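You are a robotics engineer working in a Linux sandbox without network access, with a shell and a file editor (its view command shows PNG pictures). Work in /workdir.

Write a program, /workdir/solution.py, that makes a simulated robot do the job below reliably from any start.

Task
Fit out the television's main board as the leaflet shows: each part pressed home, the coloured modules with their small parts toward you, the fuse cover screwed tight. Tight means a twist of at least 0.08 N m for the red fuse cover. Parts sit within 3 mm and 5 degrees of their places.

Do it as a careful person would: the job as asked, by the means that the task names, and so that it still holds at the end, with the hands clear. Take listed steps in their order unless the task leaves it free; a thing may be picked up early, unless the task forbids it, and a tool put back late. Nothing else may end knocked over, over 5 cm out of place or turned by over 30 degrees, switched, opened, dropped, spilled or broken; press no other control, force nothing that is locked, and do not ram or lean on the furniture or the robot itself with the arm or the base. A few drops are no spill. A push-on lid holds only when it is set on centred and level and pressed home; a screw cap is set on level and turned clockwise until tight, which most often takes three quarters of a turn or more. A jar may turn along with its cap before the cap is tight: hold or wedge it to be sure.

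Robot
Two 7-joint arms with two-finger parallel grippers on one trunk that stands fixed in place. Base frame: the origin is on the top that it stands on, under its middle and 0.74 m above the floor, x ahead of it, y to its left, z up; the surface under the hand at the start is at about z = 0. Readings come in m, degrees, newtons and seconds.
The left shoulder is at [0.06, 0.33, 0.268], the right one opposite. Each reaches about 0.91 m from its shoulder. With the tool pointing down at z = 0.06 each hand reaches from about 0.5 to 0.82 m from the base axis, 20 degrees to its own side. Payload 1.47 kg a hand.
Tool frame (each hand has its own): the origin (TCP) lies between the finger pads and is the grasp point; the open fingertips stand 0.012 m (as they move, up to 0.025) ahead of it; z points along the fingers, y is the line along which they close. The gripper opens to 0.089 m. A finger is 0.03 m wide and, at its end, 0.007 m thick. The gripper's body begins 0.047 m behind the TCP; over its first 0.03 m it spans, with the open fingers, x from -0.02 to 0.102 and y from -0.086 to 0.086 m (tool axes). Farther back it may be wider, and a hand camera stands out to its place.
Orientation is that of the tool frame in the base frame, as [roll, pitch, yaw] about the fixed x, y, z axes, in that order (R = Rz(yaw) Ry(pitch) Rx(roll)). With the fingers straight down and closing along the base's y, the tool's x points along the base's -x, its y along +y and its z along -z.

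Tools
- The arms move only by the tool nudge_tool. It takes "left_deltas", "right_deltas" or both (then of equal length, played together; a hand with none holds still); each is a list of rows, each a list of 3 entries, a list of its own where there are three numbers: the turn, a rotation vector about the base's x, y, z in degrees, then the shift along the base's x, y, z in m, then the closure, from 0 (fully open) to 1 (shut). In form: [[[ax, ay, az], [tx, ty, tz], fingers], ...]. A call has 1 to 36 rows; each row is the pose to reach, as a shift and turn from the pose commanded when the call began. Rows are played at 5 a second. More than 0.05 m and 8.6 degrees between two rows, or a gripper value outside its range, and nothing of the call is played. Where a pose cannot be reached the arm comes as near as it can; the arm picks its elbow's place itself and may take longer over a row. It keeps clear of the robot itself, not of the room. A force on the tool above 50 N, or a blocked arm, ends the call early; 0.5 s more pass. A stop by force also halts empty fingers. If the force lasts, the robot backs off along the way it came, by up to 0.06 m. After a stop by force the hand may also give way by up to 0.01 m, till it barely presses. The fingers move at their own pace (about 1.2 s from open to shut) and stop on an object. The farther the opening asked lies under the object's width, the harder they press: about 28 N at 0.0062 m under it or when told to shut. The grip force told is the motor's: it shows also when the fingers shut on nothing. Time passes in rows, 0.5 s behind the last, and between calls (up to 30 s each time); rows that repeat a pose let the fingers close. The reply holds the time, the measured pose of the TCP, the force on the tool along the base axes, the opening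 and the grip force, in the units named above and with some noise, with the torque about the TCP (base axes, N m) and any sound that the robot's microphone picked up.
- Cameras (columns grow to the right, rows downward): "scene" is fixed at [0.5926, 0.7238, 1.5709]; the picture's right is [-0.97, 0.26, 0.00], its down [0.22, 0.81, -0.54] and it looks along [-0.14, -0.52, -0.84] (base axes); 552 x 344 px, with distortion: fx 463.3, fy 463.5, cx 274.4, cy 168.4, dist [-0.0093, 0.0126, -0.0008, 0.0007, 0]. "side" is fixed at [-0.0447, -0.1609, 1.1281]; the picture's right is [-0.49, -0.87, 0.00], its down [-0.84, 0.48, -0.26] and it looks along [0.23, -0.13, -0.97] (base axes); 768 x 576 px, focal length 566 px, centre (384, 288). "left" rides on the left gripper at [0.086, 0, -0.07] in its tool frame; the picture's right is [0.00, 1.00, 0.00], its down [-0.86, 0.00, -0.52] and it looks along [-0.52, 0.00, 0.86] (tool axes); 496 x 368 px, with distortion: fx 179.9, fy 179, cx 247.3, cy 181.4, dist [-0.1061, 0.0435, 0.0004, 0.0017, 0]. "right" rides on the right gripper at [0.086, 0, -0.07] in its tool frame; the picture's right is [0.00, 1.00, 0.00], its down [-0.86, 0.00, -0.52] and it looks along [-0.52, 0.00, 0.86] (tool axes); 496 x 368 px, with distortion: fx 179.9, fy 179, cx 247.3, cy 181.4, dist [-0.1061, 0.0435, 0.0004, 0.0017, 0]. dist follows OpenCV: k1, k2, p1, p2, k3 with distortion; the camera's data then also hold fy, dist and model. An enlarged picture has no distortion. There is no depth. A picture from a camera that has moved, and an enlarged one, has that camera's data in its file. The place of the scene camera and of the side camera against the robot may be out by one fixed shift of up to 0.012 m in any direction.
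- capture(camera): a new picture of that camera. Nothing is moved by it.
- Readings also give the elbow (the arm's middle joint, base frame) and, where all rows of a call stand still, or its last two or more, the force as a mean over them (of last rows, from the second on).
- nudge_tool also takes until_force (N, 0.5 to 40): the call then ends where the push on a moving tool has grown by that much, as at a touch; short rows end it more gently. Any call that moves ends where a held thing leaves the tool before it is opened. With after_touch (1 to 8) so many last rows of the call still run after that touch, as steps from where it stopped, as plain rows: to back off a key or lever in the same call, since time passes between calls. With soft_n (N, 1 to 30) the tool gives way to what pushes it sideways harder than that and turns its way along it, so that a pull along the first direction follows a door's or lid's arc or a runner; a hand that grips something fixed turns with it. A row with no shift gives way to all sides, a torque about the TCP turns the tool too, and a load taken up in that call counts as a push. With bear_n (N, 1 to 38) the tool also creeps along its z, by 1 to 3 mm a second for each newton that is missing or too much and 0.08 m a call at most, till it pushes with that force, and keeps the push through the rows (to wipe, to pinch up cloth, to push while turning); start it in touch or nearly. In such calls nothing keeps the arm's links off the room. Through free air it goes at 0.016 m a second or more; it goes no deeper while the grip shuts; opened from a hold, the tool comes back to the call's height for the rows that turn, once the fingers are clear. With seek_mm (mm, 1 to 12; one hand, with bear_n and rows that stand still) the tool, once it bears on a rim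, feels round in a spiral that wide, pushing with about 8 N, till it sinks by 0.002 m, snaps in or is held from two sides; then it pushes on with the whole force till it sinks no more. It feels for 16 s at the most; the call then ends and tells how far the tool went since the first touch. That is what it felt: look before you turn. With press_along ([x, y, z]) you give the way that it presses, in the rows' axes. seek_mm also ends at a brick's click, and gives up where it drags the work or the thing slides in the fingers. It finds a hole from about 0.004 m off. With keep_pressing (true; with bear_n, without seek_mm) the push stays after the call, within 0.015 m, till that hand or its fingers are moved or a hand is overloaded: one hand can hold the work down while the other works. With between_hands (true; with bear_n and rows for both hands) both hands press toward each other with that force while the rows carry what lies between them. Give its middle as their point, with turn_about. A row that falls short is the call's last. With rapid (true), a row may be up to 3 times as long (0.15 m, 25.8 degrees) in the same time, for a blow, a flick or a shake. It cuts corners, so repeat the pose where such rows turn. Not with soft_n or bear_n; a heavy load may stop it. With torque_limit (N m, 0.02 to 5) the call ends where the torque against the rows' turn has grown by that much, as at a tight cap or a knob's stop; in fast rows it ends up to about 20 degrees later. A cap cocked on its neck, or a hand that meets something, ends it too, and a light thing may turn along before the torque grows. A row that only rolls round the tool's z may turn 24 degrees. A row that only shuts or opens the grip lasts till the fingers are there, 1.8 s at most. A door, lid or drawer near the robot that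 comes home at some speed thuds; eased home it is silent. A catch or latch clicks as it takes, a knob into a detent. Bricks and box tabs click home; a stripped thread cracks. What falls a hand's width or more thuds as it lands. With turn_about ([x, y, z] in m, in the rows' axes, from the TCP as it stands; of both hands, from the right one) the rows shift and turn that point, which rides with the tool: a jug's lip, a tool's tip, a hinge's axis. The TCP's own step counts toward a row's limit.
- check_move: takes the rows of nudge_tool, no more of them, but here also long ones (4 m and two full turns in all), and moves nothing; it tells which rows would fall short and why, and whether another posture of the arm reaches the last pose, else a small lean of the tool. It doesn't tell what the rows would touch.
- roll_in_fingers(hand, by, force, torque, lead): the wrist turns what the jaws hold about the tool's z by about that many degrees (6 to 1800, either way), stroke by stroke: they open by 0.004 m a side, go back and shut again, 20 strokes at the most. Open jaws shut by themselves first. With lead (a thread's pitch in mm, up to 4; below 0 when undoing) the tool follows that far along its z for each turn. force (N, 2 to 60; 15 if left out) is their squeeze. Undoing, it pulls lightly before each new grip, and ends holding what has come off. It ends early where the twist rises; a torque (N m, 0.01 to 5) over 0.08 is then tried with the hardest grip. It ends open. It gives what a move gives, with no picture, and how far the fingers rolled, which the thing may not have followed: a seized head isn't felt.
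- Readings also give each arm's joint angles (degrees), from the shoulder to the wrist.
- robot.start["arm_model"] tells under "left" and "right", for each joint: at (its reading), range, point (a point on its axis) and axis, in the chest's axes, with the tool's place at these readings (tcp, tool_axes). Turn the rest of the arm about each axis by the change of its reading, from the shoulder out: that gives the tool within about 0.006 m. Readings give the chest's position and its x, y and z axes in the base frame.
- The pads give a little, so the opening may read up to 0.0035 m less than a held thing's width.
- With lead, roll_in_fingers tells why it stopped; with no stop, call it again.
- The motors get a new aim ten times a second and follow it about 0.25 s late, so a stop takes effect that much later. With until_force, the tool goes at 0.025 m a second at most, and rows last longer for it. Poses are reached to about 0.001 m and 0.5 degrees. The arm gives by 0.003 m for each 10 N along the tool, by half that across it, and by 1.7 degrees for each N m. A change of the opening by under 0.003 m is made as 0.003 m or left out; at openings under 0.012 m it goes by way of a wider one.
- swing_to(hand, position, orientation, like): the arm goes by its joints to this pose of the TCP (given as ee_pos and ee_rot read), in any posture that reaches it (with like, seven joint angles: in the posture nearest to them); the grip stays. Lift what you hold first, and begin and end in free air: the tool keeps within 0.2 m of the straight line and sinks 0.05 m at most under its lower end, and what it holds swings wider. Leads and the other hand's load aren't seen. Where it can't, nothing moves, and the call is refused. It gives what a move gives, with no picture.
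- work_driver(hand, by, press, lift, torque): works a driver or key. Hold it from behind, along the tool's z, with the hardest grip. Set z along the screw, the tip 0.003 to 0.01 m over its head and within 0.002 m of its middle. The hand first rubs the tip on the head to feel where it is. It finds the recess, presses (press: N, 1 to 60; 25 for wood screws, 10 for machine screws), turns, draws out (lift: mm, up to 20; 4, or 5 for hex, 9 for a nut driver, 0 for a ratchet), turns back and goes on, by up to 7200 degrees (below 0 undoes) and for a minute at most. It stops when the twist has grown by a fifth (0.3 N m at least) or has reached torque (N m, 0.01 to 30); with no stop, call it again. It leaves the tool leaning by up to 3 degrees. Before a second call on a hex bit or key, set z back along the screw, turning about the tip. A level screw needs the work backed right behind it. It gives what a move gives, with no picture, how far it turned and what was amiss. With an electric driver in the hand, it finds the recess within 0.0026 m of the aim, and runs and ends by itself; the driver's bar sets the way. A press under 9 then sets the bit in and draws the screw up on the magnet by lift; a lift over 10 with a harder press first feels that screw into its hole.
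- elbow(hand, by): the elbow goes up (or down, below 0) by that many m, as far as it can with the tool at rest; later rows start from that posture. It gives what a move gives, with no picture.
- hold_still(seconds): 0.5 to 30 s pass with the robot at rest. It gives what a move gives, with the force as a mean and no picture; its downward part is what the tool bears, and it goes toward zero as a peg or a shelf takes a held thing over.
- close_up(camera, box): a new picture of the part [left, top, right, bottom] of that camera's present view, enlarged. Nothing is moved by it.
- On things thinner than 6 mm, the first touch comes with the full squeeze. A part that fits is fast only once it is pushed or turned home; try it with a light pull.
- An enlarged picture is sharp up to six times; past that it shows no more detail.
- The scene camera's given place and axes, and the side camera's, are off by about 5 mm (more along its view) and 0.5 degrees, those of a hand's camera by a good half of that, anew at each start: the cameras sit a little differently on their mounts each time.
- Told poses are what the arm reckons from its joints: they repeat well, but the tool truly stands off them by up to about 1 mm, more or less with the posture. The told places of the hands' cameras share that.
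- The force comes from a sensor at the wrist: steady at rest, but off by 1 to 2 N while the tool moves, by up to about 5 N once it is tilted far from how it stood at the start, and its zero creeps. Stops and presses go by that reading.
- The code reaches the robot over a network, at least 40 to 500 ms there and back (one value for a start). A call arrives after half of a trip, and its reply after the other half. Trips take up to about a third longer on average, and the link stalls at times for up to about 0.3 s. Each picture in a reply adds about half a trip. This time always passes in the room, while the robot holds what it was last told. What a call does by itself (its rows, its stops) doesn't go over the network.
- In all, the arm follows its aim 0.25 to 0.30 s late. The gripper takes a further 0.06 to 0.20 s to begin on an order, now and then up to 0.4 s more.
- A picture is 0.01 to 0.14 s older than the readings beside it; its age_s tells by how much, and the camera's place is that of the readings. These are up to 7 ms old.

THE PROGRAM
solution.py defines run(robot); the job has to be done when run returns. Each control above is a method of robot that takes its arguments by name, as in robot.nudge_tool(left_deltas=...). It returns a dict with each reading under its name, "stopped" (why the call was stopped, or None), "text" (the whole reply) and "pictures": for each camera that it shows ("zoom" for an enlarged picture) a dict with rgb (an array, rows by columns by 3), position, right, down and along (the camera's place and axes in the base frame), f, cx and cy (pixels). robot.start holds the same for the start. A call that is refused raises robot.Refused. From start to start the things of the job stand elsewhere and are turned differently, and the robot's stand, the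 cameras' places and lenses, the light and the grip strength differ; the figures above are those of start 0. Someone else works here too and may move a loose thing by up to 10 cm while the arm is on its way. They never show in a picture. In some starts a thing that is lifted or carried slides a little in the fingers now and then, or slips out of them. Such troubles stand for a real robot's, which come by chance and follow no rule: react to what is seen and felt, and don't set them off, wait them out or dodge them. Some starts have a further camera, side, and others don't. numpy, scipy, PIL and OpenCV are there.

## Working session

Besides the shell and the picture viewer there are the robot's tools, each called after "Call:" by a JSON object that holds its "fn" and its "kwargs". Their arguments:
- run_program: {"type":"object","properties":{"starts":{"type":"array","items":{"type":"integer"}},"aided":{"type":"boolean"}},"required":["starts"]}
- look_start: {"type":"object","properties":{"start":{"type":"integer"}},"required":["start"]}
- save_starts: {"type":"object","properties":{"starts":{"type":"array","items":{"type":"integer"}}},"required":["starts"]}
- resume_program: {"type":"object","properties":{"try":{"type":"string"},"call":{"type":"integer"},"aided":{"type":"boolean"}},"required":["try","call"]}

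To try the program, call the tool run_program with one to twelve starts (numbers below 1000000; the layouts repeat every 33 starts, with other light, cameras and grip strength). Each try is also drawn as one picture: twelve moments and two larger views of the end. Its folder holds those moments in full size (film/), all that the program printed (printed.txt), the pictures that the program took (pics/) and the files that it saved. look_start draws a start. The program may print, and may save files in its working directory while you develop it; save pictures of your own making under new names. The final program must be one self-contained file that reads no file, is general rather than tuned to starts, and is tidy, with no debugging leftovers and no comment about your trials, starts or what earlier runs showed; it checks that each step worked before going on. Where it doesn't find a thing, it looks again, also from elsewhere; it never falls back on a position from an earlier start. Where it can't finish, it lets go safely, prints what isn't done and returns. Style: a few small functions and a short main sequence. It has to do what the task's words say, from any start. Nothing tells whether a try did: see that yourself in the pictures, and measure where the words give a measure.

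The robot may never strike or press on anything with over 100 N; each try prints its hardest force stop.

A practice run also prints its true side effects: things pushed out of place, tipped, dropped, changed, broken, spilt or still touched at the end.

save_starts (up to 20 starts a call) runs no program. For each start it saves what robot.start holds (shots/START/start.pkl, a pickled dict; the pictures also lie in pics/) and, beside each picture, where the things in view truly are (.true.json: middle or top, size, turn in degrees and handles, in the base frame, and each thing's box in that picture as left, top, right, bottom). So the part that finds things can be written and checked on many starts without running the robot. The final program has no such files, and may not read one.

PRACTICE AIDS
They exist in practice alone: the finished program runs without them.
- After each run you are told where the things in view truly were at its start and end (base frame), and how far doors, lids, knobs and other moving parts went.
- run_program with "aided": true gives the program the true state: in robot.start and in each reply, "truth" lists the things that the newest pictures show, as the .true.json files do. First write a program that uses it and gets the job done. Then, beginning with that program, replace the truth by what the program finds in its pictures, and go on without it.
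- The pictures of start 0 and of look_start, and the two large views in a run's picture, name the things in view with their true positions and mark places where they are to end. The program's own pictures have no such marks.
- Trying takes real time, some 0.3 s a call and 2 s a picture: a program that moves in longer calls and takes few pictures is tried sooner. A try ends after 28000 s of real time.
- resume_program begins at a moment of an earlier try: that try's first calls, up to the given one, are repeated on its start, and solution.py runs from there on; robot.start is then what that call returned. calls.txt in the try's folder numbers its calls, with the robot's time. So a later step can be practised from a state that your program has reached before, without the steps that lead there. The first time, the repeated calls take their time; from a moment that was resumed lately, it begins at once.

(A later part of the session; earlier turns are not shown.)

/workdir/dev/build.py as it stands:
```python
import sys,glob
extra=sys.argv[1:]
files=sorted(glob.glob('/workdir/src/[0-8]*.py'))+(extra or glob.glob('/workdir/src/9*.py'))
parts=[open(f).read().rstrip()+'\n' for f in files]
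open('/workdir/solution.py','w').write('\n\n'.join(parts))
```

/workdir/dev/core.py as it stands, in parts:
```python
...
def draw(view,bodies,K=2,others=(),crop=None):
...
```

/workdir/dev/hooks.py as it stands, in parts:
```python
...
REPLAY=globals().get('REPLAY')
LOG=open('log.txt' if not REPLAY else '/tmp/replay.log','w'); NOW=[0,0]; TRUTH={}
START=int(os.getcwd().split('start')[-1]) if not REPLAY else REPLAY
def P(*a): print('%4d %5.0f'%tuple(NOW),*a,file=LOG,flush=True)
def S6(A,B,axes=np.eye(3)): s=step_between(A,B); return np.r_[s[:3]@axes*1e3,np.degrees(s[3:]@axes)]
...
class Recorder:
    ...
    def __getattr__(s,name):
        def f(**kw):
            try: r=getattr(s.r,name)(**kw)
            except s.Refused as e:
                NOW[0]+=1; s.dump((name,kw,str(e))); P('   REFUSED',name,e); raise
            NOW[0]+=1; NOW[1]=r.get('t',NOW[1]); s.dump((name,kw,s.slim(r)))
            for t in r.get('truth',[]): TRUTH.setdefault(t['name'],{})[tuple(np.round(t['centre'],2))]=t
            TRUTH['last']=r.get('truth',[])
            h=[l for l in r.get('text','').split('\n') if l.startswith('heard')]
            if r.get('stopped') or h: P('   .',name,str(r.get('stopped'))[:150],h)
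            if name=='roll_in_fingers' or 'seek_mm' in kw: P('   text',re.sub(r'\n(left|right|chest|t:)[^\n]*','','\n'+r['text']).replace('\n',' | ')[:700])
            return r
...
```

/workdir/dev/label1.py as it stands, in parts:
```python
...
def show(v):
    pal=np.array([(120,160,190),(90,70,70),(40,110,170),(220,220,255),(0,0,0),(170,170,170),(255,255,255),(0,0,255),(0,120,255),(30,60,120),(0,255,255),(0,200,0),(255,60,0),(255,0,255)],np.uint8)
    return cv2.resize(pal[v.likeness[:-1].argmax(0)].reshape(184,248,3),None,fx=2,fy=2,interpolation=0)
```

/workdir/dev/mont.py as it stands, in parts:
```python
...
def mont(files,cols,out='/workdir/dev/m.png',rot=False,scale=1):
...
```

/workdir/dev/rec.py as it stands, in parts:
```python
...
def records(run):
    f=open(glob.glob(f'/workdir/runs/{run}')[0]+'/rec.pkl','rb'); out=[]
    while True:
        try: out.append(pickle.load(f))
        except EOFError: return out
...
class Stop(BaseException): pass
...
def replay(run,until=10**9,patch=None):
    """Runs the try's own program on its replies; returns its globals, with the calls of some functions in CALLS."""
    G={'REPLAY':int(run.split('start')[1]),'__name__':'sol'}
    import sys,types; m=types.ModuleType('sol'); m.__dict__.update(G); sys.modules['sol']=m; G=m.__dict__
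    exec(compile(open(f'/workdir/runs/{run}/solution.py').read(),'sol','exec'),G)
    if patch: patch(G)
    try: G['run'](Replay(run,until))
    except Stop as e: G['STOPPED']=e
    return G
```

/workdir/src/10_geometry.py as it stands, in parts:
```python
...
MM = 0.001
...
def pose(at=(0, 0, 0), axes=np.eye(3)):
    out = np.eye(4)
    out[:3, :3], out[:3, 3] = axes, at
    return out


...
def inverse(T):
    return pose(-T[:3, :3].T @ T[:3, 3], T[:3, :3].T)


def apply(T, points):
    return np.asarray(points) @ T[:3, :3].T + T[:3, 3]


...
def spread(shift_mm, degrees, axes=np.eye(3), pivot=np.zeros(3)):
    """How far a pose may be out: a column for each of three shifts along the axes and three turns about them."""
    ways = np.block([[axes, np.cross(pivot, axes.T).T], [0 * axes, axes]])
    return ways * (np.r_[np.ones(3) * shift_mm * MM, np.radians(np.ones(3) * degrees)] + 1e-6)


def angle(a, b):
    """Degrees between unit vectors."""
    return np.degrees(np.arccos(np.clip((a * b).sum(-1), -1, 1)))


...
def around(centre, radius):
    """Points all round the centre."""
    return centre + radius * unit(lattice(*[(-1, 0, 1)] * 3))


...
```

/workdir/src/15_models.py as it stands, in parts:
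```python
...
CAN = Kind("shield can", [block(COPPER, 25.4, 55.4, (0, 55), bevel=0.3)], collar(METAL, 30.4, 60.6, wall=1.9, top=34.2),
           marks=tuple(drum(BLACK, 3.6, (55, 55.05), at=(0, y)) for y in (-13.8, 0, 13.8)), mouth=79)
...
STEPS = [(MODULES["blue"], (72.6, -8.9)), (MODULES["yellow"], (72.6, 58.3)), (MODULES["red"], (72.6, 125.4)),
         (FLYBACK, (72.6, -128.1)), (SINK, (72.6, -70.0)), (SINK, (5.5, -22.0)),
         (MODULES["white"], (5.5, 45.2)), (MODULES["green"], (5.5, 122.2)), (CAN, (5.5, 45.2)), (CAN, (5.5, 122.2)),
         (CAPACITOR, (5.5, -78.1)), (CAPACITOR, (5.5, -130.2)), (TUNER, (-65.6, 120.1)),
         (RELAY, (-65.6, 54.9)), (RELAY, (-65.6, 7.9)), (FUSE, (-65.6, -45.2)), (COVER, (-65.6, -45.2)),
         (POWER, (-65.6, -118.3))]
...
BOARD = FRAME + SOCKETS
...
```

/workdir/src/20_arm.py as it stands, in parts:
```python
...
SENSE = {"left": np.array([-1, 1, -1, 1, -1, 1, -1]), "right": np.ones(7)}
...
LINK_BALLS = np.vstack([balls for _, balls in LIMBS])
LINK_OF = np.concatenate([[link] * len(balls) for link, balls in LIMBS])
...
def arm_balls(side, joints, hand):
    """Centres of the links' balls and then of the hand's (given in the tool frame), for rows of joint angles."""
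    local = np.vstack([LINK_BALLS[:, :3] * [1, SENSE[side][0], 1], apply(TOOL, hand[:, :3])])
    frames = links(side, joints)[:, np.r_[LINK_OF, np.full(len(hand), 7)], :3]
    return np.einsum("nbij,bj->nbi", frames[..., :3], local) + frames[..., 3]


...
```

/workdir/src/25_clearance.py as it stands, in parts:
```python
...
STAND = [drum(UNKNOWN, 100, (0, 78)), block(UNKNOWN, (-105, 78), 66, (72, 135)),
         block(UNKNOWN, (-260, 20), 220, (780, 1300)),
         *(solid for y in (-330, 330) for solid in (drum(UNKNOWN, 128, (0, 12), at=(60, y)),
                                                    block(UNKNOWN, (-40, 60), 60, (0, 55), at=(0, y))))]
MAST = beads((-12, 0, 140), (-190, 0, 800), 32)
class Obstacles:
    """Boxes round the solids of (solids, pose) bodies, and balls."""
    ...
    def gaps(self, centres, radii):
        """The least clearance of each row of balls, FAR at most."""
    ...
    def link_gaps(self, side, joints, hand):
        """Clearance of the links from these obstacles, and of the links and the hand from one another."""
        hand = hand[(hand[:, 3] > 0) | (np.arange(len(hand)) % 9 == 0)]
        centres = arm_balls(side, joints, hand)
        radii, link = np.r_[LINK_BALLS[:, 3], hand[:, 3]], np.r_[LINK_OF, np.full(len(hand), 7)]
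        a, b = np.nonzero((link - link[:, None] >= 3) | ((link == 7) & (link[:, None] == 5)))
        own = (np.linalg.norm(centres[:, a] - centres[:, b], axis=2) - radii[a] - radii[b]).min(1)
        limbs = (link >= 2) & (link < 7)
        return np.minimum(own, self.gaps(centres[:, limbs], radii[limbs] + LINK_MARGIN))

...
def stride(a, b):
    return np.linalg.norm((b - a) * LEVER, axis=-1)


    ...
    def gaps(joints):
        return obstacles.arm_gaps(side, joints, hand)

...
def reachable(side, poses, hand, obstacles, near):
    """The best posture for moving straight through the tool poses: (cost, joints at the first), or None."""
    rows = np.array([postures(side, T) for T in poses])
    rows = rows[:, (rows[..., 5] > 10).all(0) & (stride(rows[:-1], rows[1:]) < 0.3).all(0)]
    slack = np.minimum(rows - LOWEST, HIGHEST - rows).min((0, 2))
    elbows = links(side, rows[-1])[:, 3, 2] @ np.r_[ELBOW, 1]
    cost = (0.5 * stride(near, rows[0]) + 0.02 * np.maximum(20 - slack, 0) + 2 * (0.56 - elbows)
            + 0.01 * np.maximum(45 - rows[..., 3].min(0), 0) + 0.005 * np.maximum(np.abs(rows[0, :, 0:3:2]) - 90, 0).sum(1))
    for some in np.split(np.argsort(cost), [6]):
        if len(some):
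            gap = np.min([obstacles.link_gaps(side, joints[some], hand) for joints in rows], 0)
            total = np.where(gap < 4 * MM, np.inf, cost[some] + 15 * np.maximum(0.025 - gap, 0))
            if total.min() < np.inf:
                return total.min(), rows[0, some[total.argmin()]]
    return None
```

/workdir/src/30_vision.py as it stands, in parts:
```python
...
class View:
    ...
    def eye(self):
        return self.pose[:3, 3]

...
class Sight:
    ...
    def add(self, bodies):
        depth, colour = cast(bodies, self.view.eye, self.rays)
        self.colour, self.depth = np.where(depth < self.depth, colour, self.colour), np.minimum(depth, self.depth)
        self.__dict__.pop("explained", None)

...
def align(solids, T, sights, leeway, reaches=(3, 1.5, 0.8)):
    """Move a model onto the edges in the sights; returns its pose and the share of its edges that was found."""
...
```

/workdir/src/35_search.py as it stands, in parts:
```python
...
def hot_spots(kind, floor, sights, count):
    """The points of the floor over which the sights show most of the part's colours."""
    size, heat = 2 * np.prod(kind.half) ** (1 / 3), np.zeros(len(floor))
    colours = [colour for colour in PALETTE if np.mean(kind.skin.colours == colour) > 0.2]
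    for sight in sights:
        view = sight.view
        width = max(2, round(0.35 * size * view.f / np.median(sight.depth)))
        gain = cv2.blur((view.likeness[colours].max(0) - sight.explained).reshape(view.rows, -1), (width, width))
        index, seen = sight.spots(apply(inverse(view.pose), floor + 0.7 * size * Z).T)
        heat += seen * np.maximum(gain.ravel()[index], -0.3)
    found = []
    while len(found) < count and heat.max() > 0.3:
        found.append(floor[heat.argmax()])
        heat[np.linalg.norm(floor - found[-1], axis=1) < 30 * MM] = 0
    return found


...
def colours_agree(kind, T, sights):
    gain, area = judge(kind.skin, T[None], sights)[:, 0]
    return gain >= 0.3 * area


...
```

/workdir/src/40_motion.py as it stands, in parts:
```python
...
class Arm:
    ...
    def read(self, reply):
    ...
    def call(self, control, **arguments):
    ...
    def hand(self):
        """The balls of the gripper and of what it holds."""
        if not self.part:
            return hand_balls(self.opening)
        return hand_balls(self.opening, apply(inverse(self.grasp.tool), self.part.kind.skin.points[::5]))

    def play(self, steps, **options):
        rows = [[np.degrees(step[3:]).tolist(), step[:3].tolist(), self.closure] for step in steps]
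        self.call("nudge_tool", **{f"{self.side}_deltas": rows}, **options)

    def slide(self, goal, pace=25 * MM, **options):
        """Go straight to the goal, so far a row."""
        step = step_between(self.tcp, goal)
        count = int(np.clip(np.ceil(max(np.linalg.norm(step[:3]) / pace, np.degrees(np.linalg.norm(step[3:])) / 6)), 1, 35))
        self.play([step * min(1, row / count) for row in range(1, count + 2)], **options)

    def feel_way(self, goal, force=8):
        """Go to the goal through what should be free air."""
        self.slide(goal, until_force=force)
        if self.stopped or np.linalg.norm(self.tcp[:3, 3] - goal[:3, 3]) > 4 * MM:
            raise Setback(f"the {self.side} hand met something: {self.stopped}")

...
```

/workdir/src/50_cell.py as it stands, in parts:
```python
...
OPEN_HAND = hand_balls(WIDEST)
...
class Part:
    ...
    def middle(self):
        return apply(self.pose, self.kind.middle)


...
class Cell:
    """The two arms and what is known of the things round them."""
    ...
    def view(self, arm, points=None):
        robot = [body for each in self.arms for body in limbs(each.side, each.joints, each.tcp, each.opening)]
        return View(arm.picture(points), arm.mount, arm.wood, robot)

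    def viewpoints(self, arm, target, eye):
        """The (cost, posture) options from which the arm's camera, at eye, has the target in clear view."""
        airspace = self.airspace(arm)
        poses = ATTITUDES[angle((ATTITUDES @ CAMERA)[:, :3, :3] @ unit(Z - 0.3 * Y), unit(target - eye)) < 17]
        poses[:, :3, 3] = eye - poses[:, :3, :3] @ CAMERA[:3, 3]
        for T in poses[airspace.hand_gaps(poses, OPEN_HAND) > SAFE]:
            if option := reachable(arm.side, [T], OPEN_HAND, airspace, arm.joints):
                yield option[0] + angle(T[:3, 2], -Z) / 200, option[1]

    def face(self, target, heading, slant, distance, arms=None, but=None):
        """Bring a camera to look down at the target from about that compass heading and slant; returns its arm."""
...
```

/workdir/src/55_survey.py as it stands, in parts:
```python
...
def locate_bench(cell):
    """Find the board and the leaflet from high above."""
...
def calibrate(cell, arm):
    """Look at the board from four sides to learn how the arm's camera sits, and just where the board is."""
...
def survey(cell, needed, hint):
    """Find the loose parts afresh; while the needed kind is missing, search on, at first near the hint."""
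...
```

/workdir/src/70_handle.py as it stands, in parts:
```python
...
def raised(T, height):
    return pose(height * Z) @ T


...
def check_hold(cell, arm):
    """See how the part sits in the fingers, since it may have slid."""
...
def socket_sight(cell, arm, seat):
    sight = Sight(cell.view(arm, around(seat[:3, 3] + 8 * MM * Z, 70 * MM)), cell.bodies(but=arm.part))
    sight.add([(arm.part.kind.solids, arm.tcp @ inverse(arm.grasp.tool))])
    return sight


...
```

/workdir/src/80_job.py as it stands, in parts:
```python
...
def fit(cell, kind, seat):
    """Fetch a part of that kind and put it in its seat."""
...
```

View /workdir/dev/m.png

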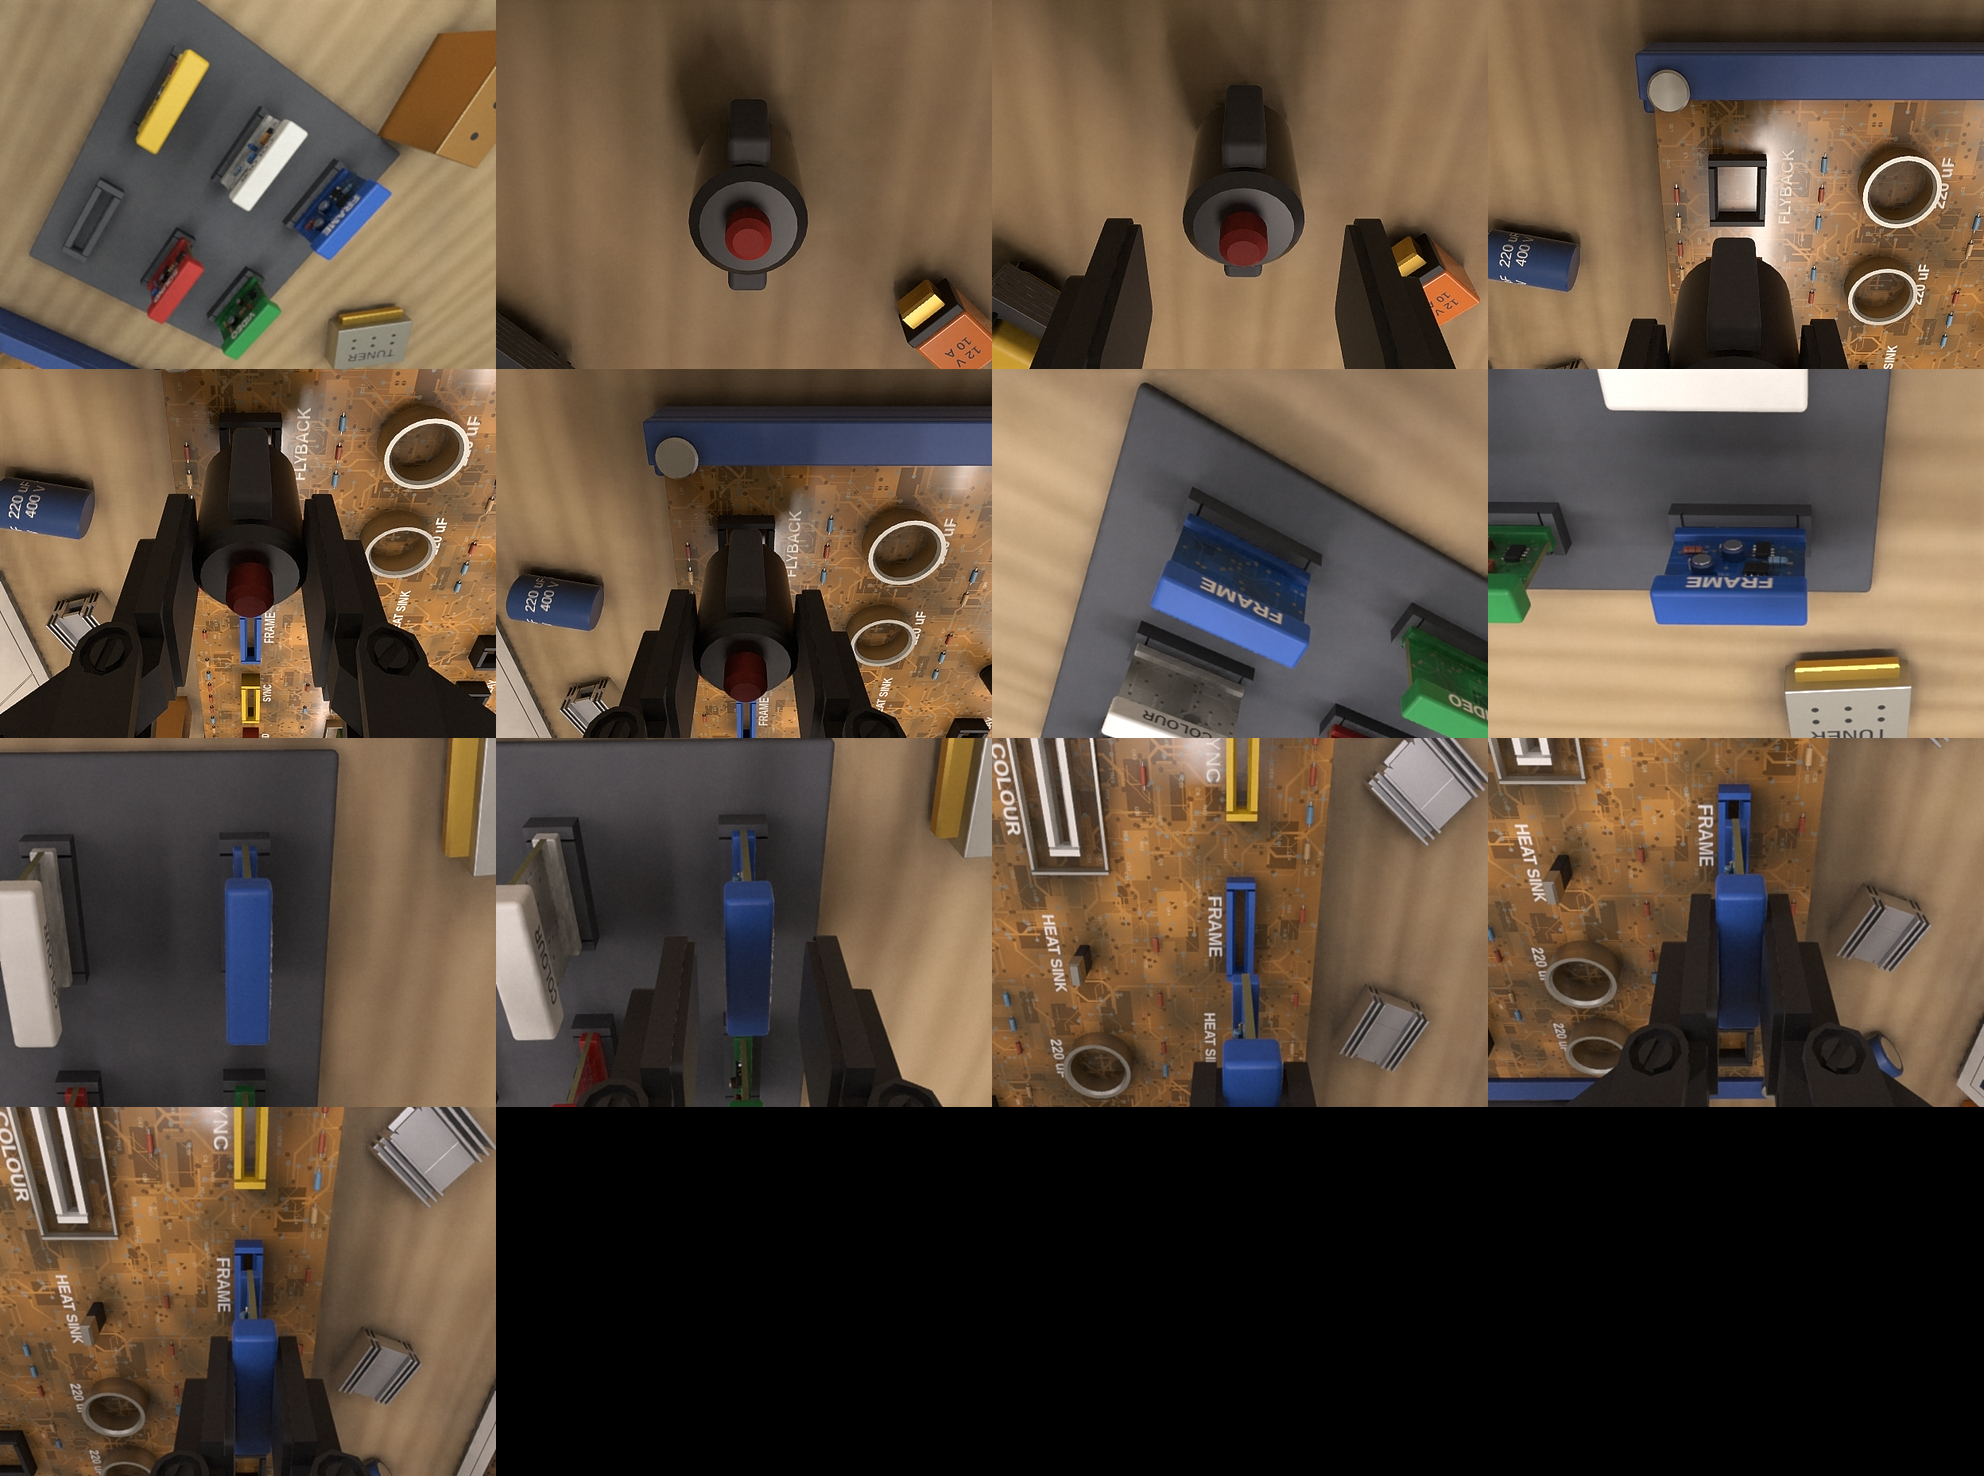

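```bash
cd /workdir && export OMP_NUM_THREADS=1 OPENBLAS_NUM_THREADS=1; cat > dev/t11.py <<'E'
from core import *
from rec import *
np.set_printoptions(precision=0)
rows=[]
for run in sys.argv[1:]:
  for run in sorted(glob.glob(f'runs/{run}*')):
    R=records(run[5:])
    for k,(n,kw,r) in enumerate(R):
        if n!='swing_to': continue
        side=kw['hand']; q=np.array(kw['like'])*SENSE[side]; hand=OPEN_HAND[OPEN_HAND[:,3]>0]
        c=arm_balls(side,q[None],hand)[0]; radii,link=np.r_[LINK_BALLS[:,3],hand[:,3]],np.r_[LINK_OF,np.full(len(hand),7)]
        a,b=np.nonzero((link-link[:,None]>=3)); d=np.linalg.norm(c[a]-c[b],axis=1)-radii[a]-radii[b]; i=d.argmin()
        O=Obstacles([(STAND,np.eye(4))],MAST); g=O.gaps(c[None,link>=2],radii[link>=2])[0]
        res='REF' if isinstance(r,str) else 'other' if abs(np.array(r[side+'_joint angles'])*SENSE[side]-q).max()>8 else 'ok'
        rows.append((min(d[i],g),run[5:],k,res,'own %.0f'%(d[i]*1e3),int(link[a[i]]),int(link[b[i]]),'stand %.0f'%(g*1e3),q))
rows.sort(key=lambda r:r[0]); seen=set()
for i,r in enumerate(rows):
    if (i<22 or r[3]!='ok') and tuple(r[-1]) not in seen: print(*r[1:]); seen.add(tuple(r[-1]))
print(len(rows))
E
python3 dev/t11.py 014
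```

```text
014_start1 135 REF own 4 1 5 stand 40 [-154. -109.   42.  175.   61.  121.   68.]
014_start3 154 REF own 5 1 7 stand 40 [  69.   94. -148.  176.   44.  110.   44.]
014_start3 121 ok own 63 2 6 stand 14 [-78. -60. -29. 173. -10.  56. 120.]
014_start1 140 ok own 17 1 5 stand 40 [-147. -104.   37.  172.   64.  113.   63.]
014_start1 120 ok own 20 1 7 stand 40 [ 32. -38.   6. 169. -10.  83. 160.]
014_start1 152 ok own 21 2 5 stand 40 [-149. -104.   44.  171.   61.  117.   69.]
014_start3 173 ok own 22 1 7 stand 40 [  70.   92. -147.  174.   47.  110.   51.]
014_start3 64 ok own 137 2 5 stand 26 [  31.   -8.   49.  139.    8.   46. -136.]
014_start3 161 ok own 29 1 7 stand 40 [  68.   87. -147.  168.   44.  108.   43.]
014_start1 139 ok own 29 1 5 stand 40 [-140. -100.   33.  169.   67.  105.   57.]
014_start3 172 ok own 30 1 5 stand 40 [  70.   90. -146.  172.   50.  111.   57.]
014_start1 146 ok own 32 2 5 stand 40 [-151.  -98.   37.  169.   61.  105.   79.]
014_start1 151 ok own 33 2 5 stand 40 [-145.  -98.   46.  166.   60.  114.   69.]
014_start1 131 REF own 139 2 5 stand 36 [-59. -67.   8. 139. 125.  -8. -10.]
014_start0 5 other own 169 4 7 stand 40 [-26.   6.  -8.  74.   5.  96.  -4.]
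014_start1 12 other own 199 2 5 stand 40 [-49.   3.  -7. 119.   0.  58.  64.]
014_start1 130 other own 117 2 7 stand 40 [-126.  -84.   11.  140.   49.  106.   47.]
014_start1 134 other own 88 2 5 stand 40 [-99. -83.  24. 150.  91.  50.  26.]
014_start1 137 other own 58 2 5 stand 40 [-121.  -90.   27.  160.   76.   81.   42.]
243
```

```bash
cd /workdir && export OMP_NUM_THREADS=1 OPENBLAS_NUM_THREADS=1; python3 - <<'E'
def sub(f,a,b):
    s=open(f).read(); assert a in s,(f,a); open(f,'w').write(s.replace(a,b,1))
sub('src/25_clearance.py','''        own = (np.linalg.norm(centres[:, a] - centres[:, b], axis=2) - radii[a] - radii[b]).min(1)
''','''        room = radii[a] + radii[b] + 14 * MM * (link[a] < 5)
        own = (np.linalg.norm(centres[:, a] - centres[:, b], axis=2) - room).min(1)
''')
sub('src/25_clearance.py','''            + 0.01 * np.maximum(45 - rows[..., 3].min(0), 0) + 0.005 * np.maximum(np.abs(rows[0, :, 0:3:2]) - 90, 0).sum(1))
''','''            + 0.01 * np.maximum(45 - rows[..., 3].min(0), 0) + 0.01 * np.maximum(np.abs(rows[0]) - EASY, 0).sum(1))
''')
sub('src/25_clearance.py','STAND = ','EASY = np.array([90, 70, 90, 150, 175, 175, 175])\nSTAND = ')
sub('src/50_cell.py','''            if option := reachable(arm.side, [T], OPEN_HAND, airspace, arm.joints):
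                yield option[0] + angle(T[:3, 2], -Z) / 200, option[1]
''','''            option = reachable(arm.side, [T], OPEN_HAND, airspace, arm.joints)
            if option and option[0] - 0.5 * stride(arm.joints, option[1]) < 0.7:
                yield option[0] + angle(T[:3, 2], -Z) / 200, option[1]
''')
E
cat > dev/t12.py <<'E'
from core import *
from rec import *
from label1 import show
ims=[]
for s in range(4):
    got=[]
    def patch(G):
        f=G['collect']
        def g(cell,kinds,floor,sights,*a):
            n=len(cell.parts); f(cell,kinds,floor,sights,*a); got.append((sights,cell.parts[n:]))
            if len(got)==2: raise Stop()
        G['collect']=g
    replay(f'014_start{s}',patch=patch)
    for sights,parts in got:
        v=sights[0].view; ims+=[draw(v,[(p.kind.solids,p.pose) for p in parts],K=1),show(v)]
mont(ims,4)
E
python3 dev/t12.py
```

```text
Traceback (most recent call last):
  File "/workdir/dev/t12.py", line 13, in <module>
    replay(f'014_start{s}',patch=patch)
    ~~~~~~^^^^^^^^^^^^^^^^^^^^^^^^^^^^^
  File "/workdir/dev/rec.py", line 25, in replay
    exec(compile(open(f'/workdir/runs/{run}/solution.py').read(),'sol','exec'),G)
    ~~~~^^^^^^^^^^^^^^^^^^^^^^^^^^^^^^^^^^^^^^^^^^^^^^^^^^^^^^^^^^^^^^^^^^^^^^^^^
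  File "sol", line 1541, in <module>
ValueError: invalid literal for int() with base 10: '/workdir'
```

View /workdir/dev/m.png

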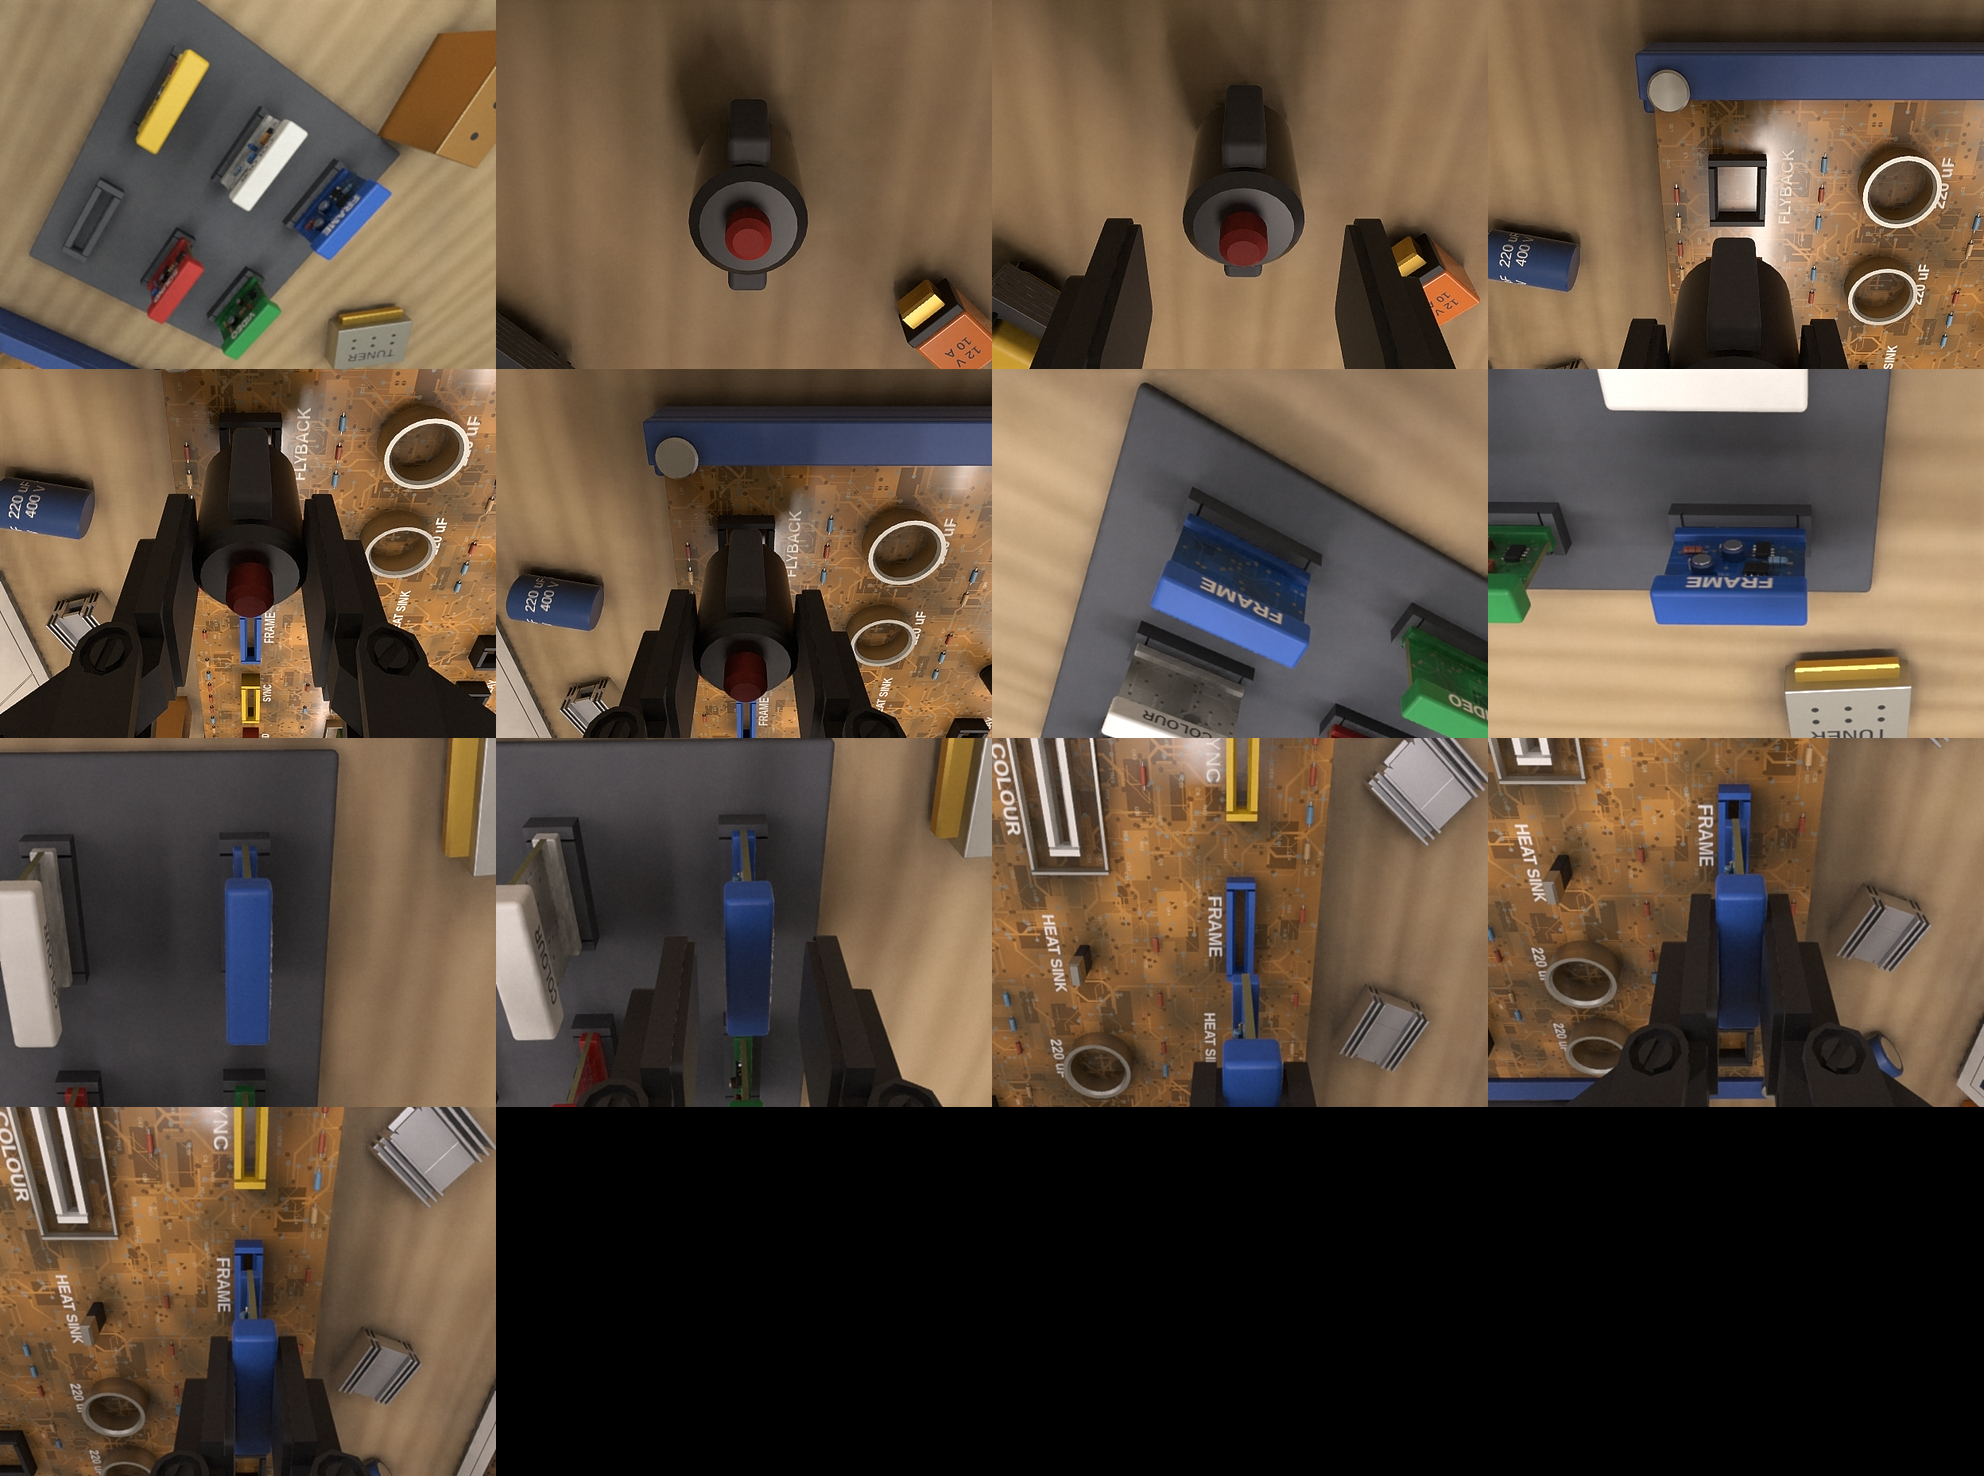

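```bash
cd /workdir && export OMP_NUM_THREADS=1 OPENBLAS_NUM_THREADS=1; sed -i "s/int(run.split('start')\[1\]),/int(run.split('start')[1])+33*4*1000,/" dev/rec.py; rm dev/m.png; python3 dev/t12.py && python3 -c "
import cv2; im=cv2.imread('dev/m.png'); cv2.imwrite('dev/m.png',cv2.resize(im,None,fx=.75,fy=.75,interpolation=cv2.INTER_AREA))"
```

```text
(no output)
```

View /workdir/dev/m.png

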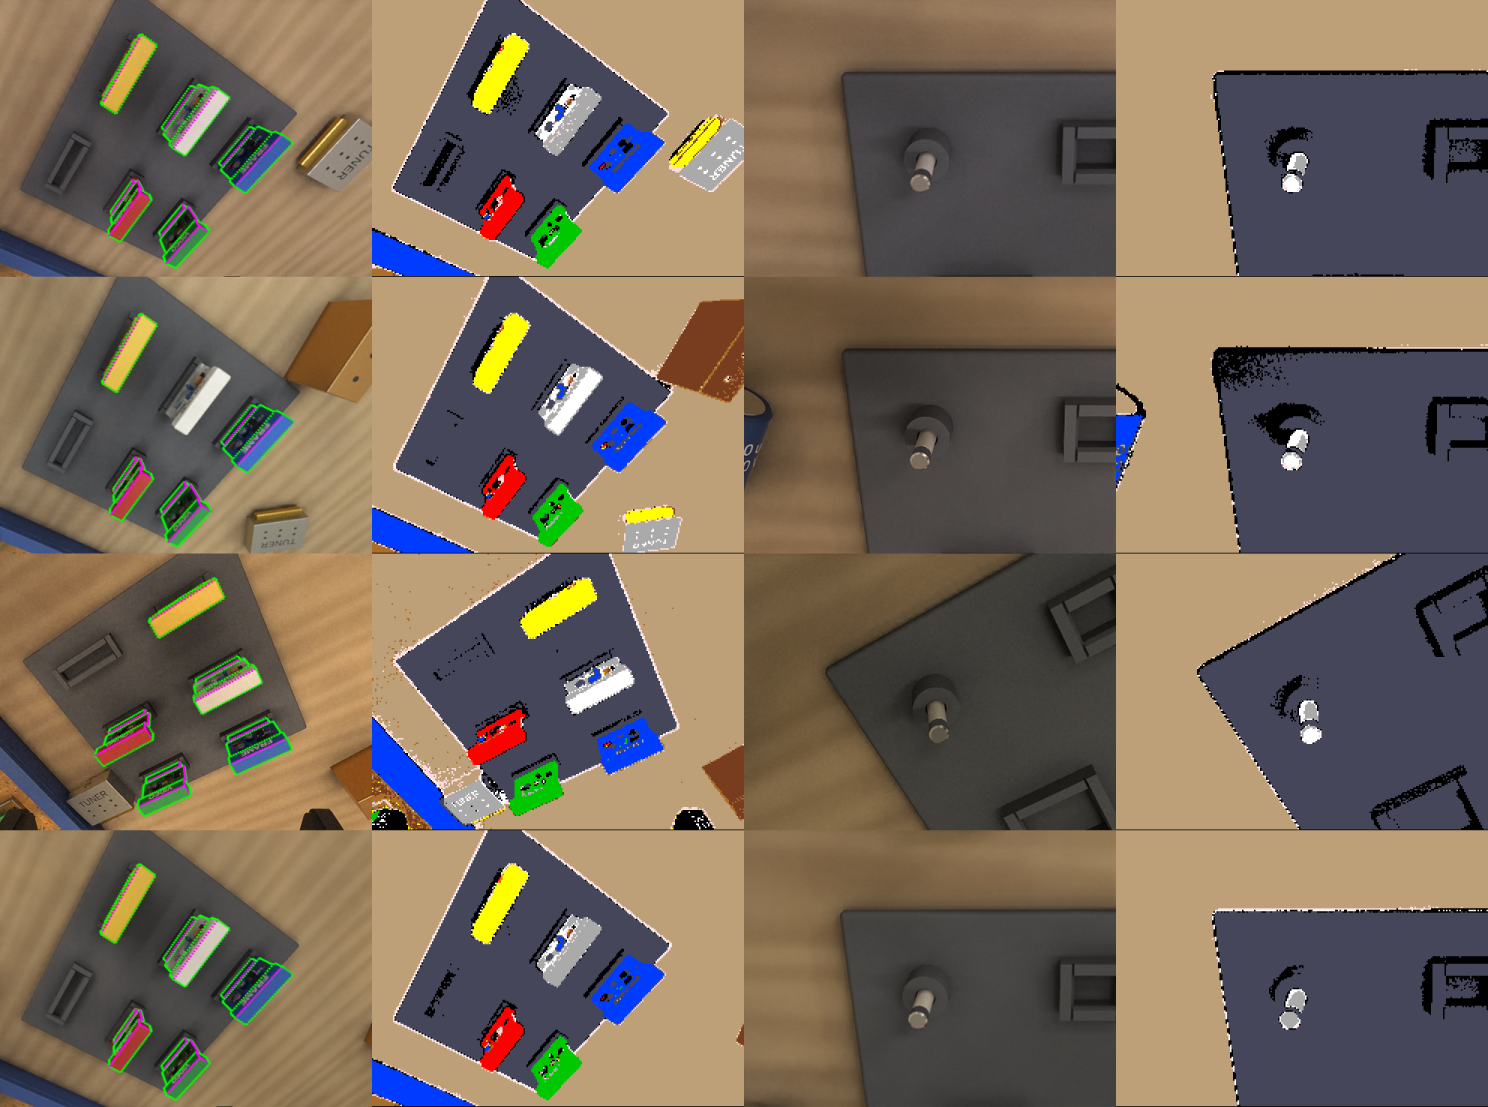

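```bash
cd /workdir && export OMP_NUM_THREADS=1 OPENBLAS_NUM_THREADS=1; python3 - <<'E'
def sub(f,a,b):
    s=open(f).read(); assert a in s,(f,a); open(f,'w').write(s.replace(a,b,1))
sub('src/35_search.py','''    size, heat = 2 * np.prod(kind.half) ** (1 / 3), np.zeros(len(floor))
''','''    size, heights = 2 * np.prod(kind.half) ** (1 / 3), np.array([kind.half[0], *kind.half[2] * np.array([1, 1.8])])
    heat, probes = np.zeros(3 * len(floor)), (floor + heights[:, None, None] * Z).reshape(-1, 3)
''')
sub('src/35_search.py','''floor + 0.7 * size * Z).T)''','''probes).T)''')
sub('src/35_search.py','''    found = []
    while len(found) < count''','''    found, heat = [], heat.reshape(3, -1).max(0)
    while len(found) < count''')
sub('src/35_search.py','''    return gain >= 0.3 * area
''','''    return gain >= 0.3 * area - 100
''')
sub('dev/hooks.py',"if not REPLAY else REPLAY","if not REPLAY else REPLAY-132000")
sub('dev/hooks.py',"str(r.get('stopped'))[:150],h)","str(r.get('stopped'))[:75],h) if h or 'as much as was asked' not in r['stopped'] else 0")
E
cat > dev/s10.py <<'E'
SUBSETS=[(6,8,13),(15,16,3),(4,0),(10,12),(17,13),(15,16,4)]
def line_up(cell, arm, seat, sights):
    kind = arm.part.kind
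    height = (kind.mouth - kind.seat) * MM
    arm.feel_way(raised(seat @ arm.grasp.tool, height + 14 * MM))
    check_hold(cell, arm)
    leeway = spread(1.2, 0.15, pivot=seat[:3, 3] - cell.board[:3, 3])
    board, support = align(BOARD, cell.board, [*sights, socket_sight(cell, arm, seat)], leeway, (2, 1, 0.6))
    home = pose(apply(board @ inverse(cell.board), seat[:3, 3]), seat[:3, :3]) @ arm.grasp.tool
    arm.feel_way(raised(home, height + 11 * MM)); arm.slide(raised(home, height + 9 * MM))
    return home
def probe(arm,home,limit):
    f0=arm.force; k=arm.part.kind; rows=[]; snaps=0
    for i in range(70):
        h=(arm.tcp[2,3]-home[2,3])*1e3+k.seat; f=arm.force-f0
        d=1.5 if not (k is CAN and 45<h<74 and np.linalg.norm(f)<3) else 6
        arm.play([np.r_[0,0,-d*MM,0,0,0]]); f=arm.force-f0; e=S6(home,arm.tcp)
        rows.append('%.1f:%.0f(%.0f,%.0f)%s'%(e[2]+k.seat,f[2],f[0],f[1],' '+arm.heard if arm.heard else ''))
        snaps+=bool(arm.heard) or snaps>0
        if snaps>=3 or f[2]>limit or e[2]<-9: break
    P('probe',k.name,'off',S6(home,arm.tcp),' '.join(rows)); return snaps>0
def push_home(arm,home): return probe(arm,home,41)
def screw_home(arm,home):
    probe(arm,home,4); arm.part=None
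    for i in range(2):
        z=arm.tcp[2,3]; r=arm.call("roll_in_fingers", hand=arm.side, by=720, force=20, torque=0.14, lead=2); P('rolled',(arm.tcp[2,3]-z)*1e3,arm.opening,arm.force,arm.joints)
    return True
def run(robot):
    cell=Cell(Recorder(robot)); t0=time.time()
    try:
        locate_bench(cell)
        for a in cell.arms: calibrate(cell,a)
        survey(cell,STEPS[0][0],cell.board[:3,3])
        for i in SUBSETS[START%6]:
            kind,at=STEPS[i]; P('==== STEP',i,kind.name)
            try: fit(cell,kind,cell.board@pose(np.r_[at,kind.seat]*MM))
            except Setback as e:
                for a in cell.arms:
                    if a.part: return
        for p in cell.parts:
            if abs(p.middle-cell.board[:3,3])[:2].max()<.15 and p.middle[2]>.03:
                for h in (100,200):
                    a=cell.face(p.middle,h,45,.17,but=p)
                    if a: cell.view(a,around(p.middle,.04))
    except Exception: P(traceback.format_exc())
    finally: P('END wall %.0f cpu %.0f'%(time.time()-t0,time.process_time()))
E
python3 dev/build.py dev/hooks.py dev/s10.py
```

```text
(no output)
```

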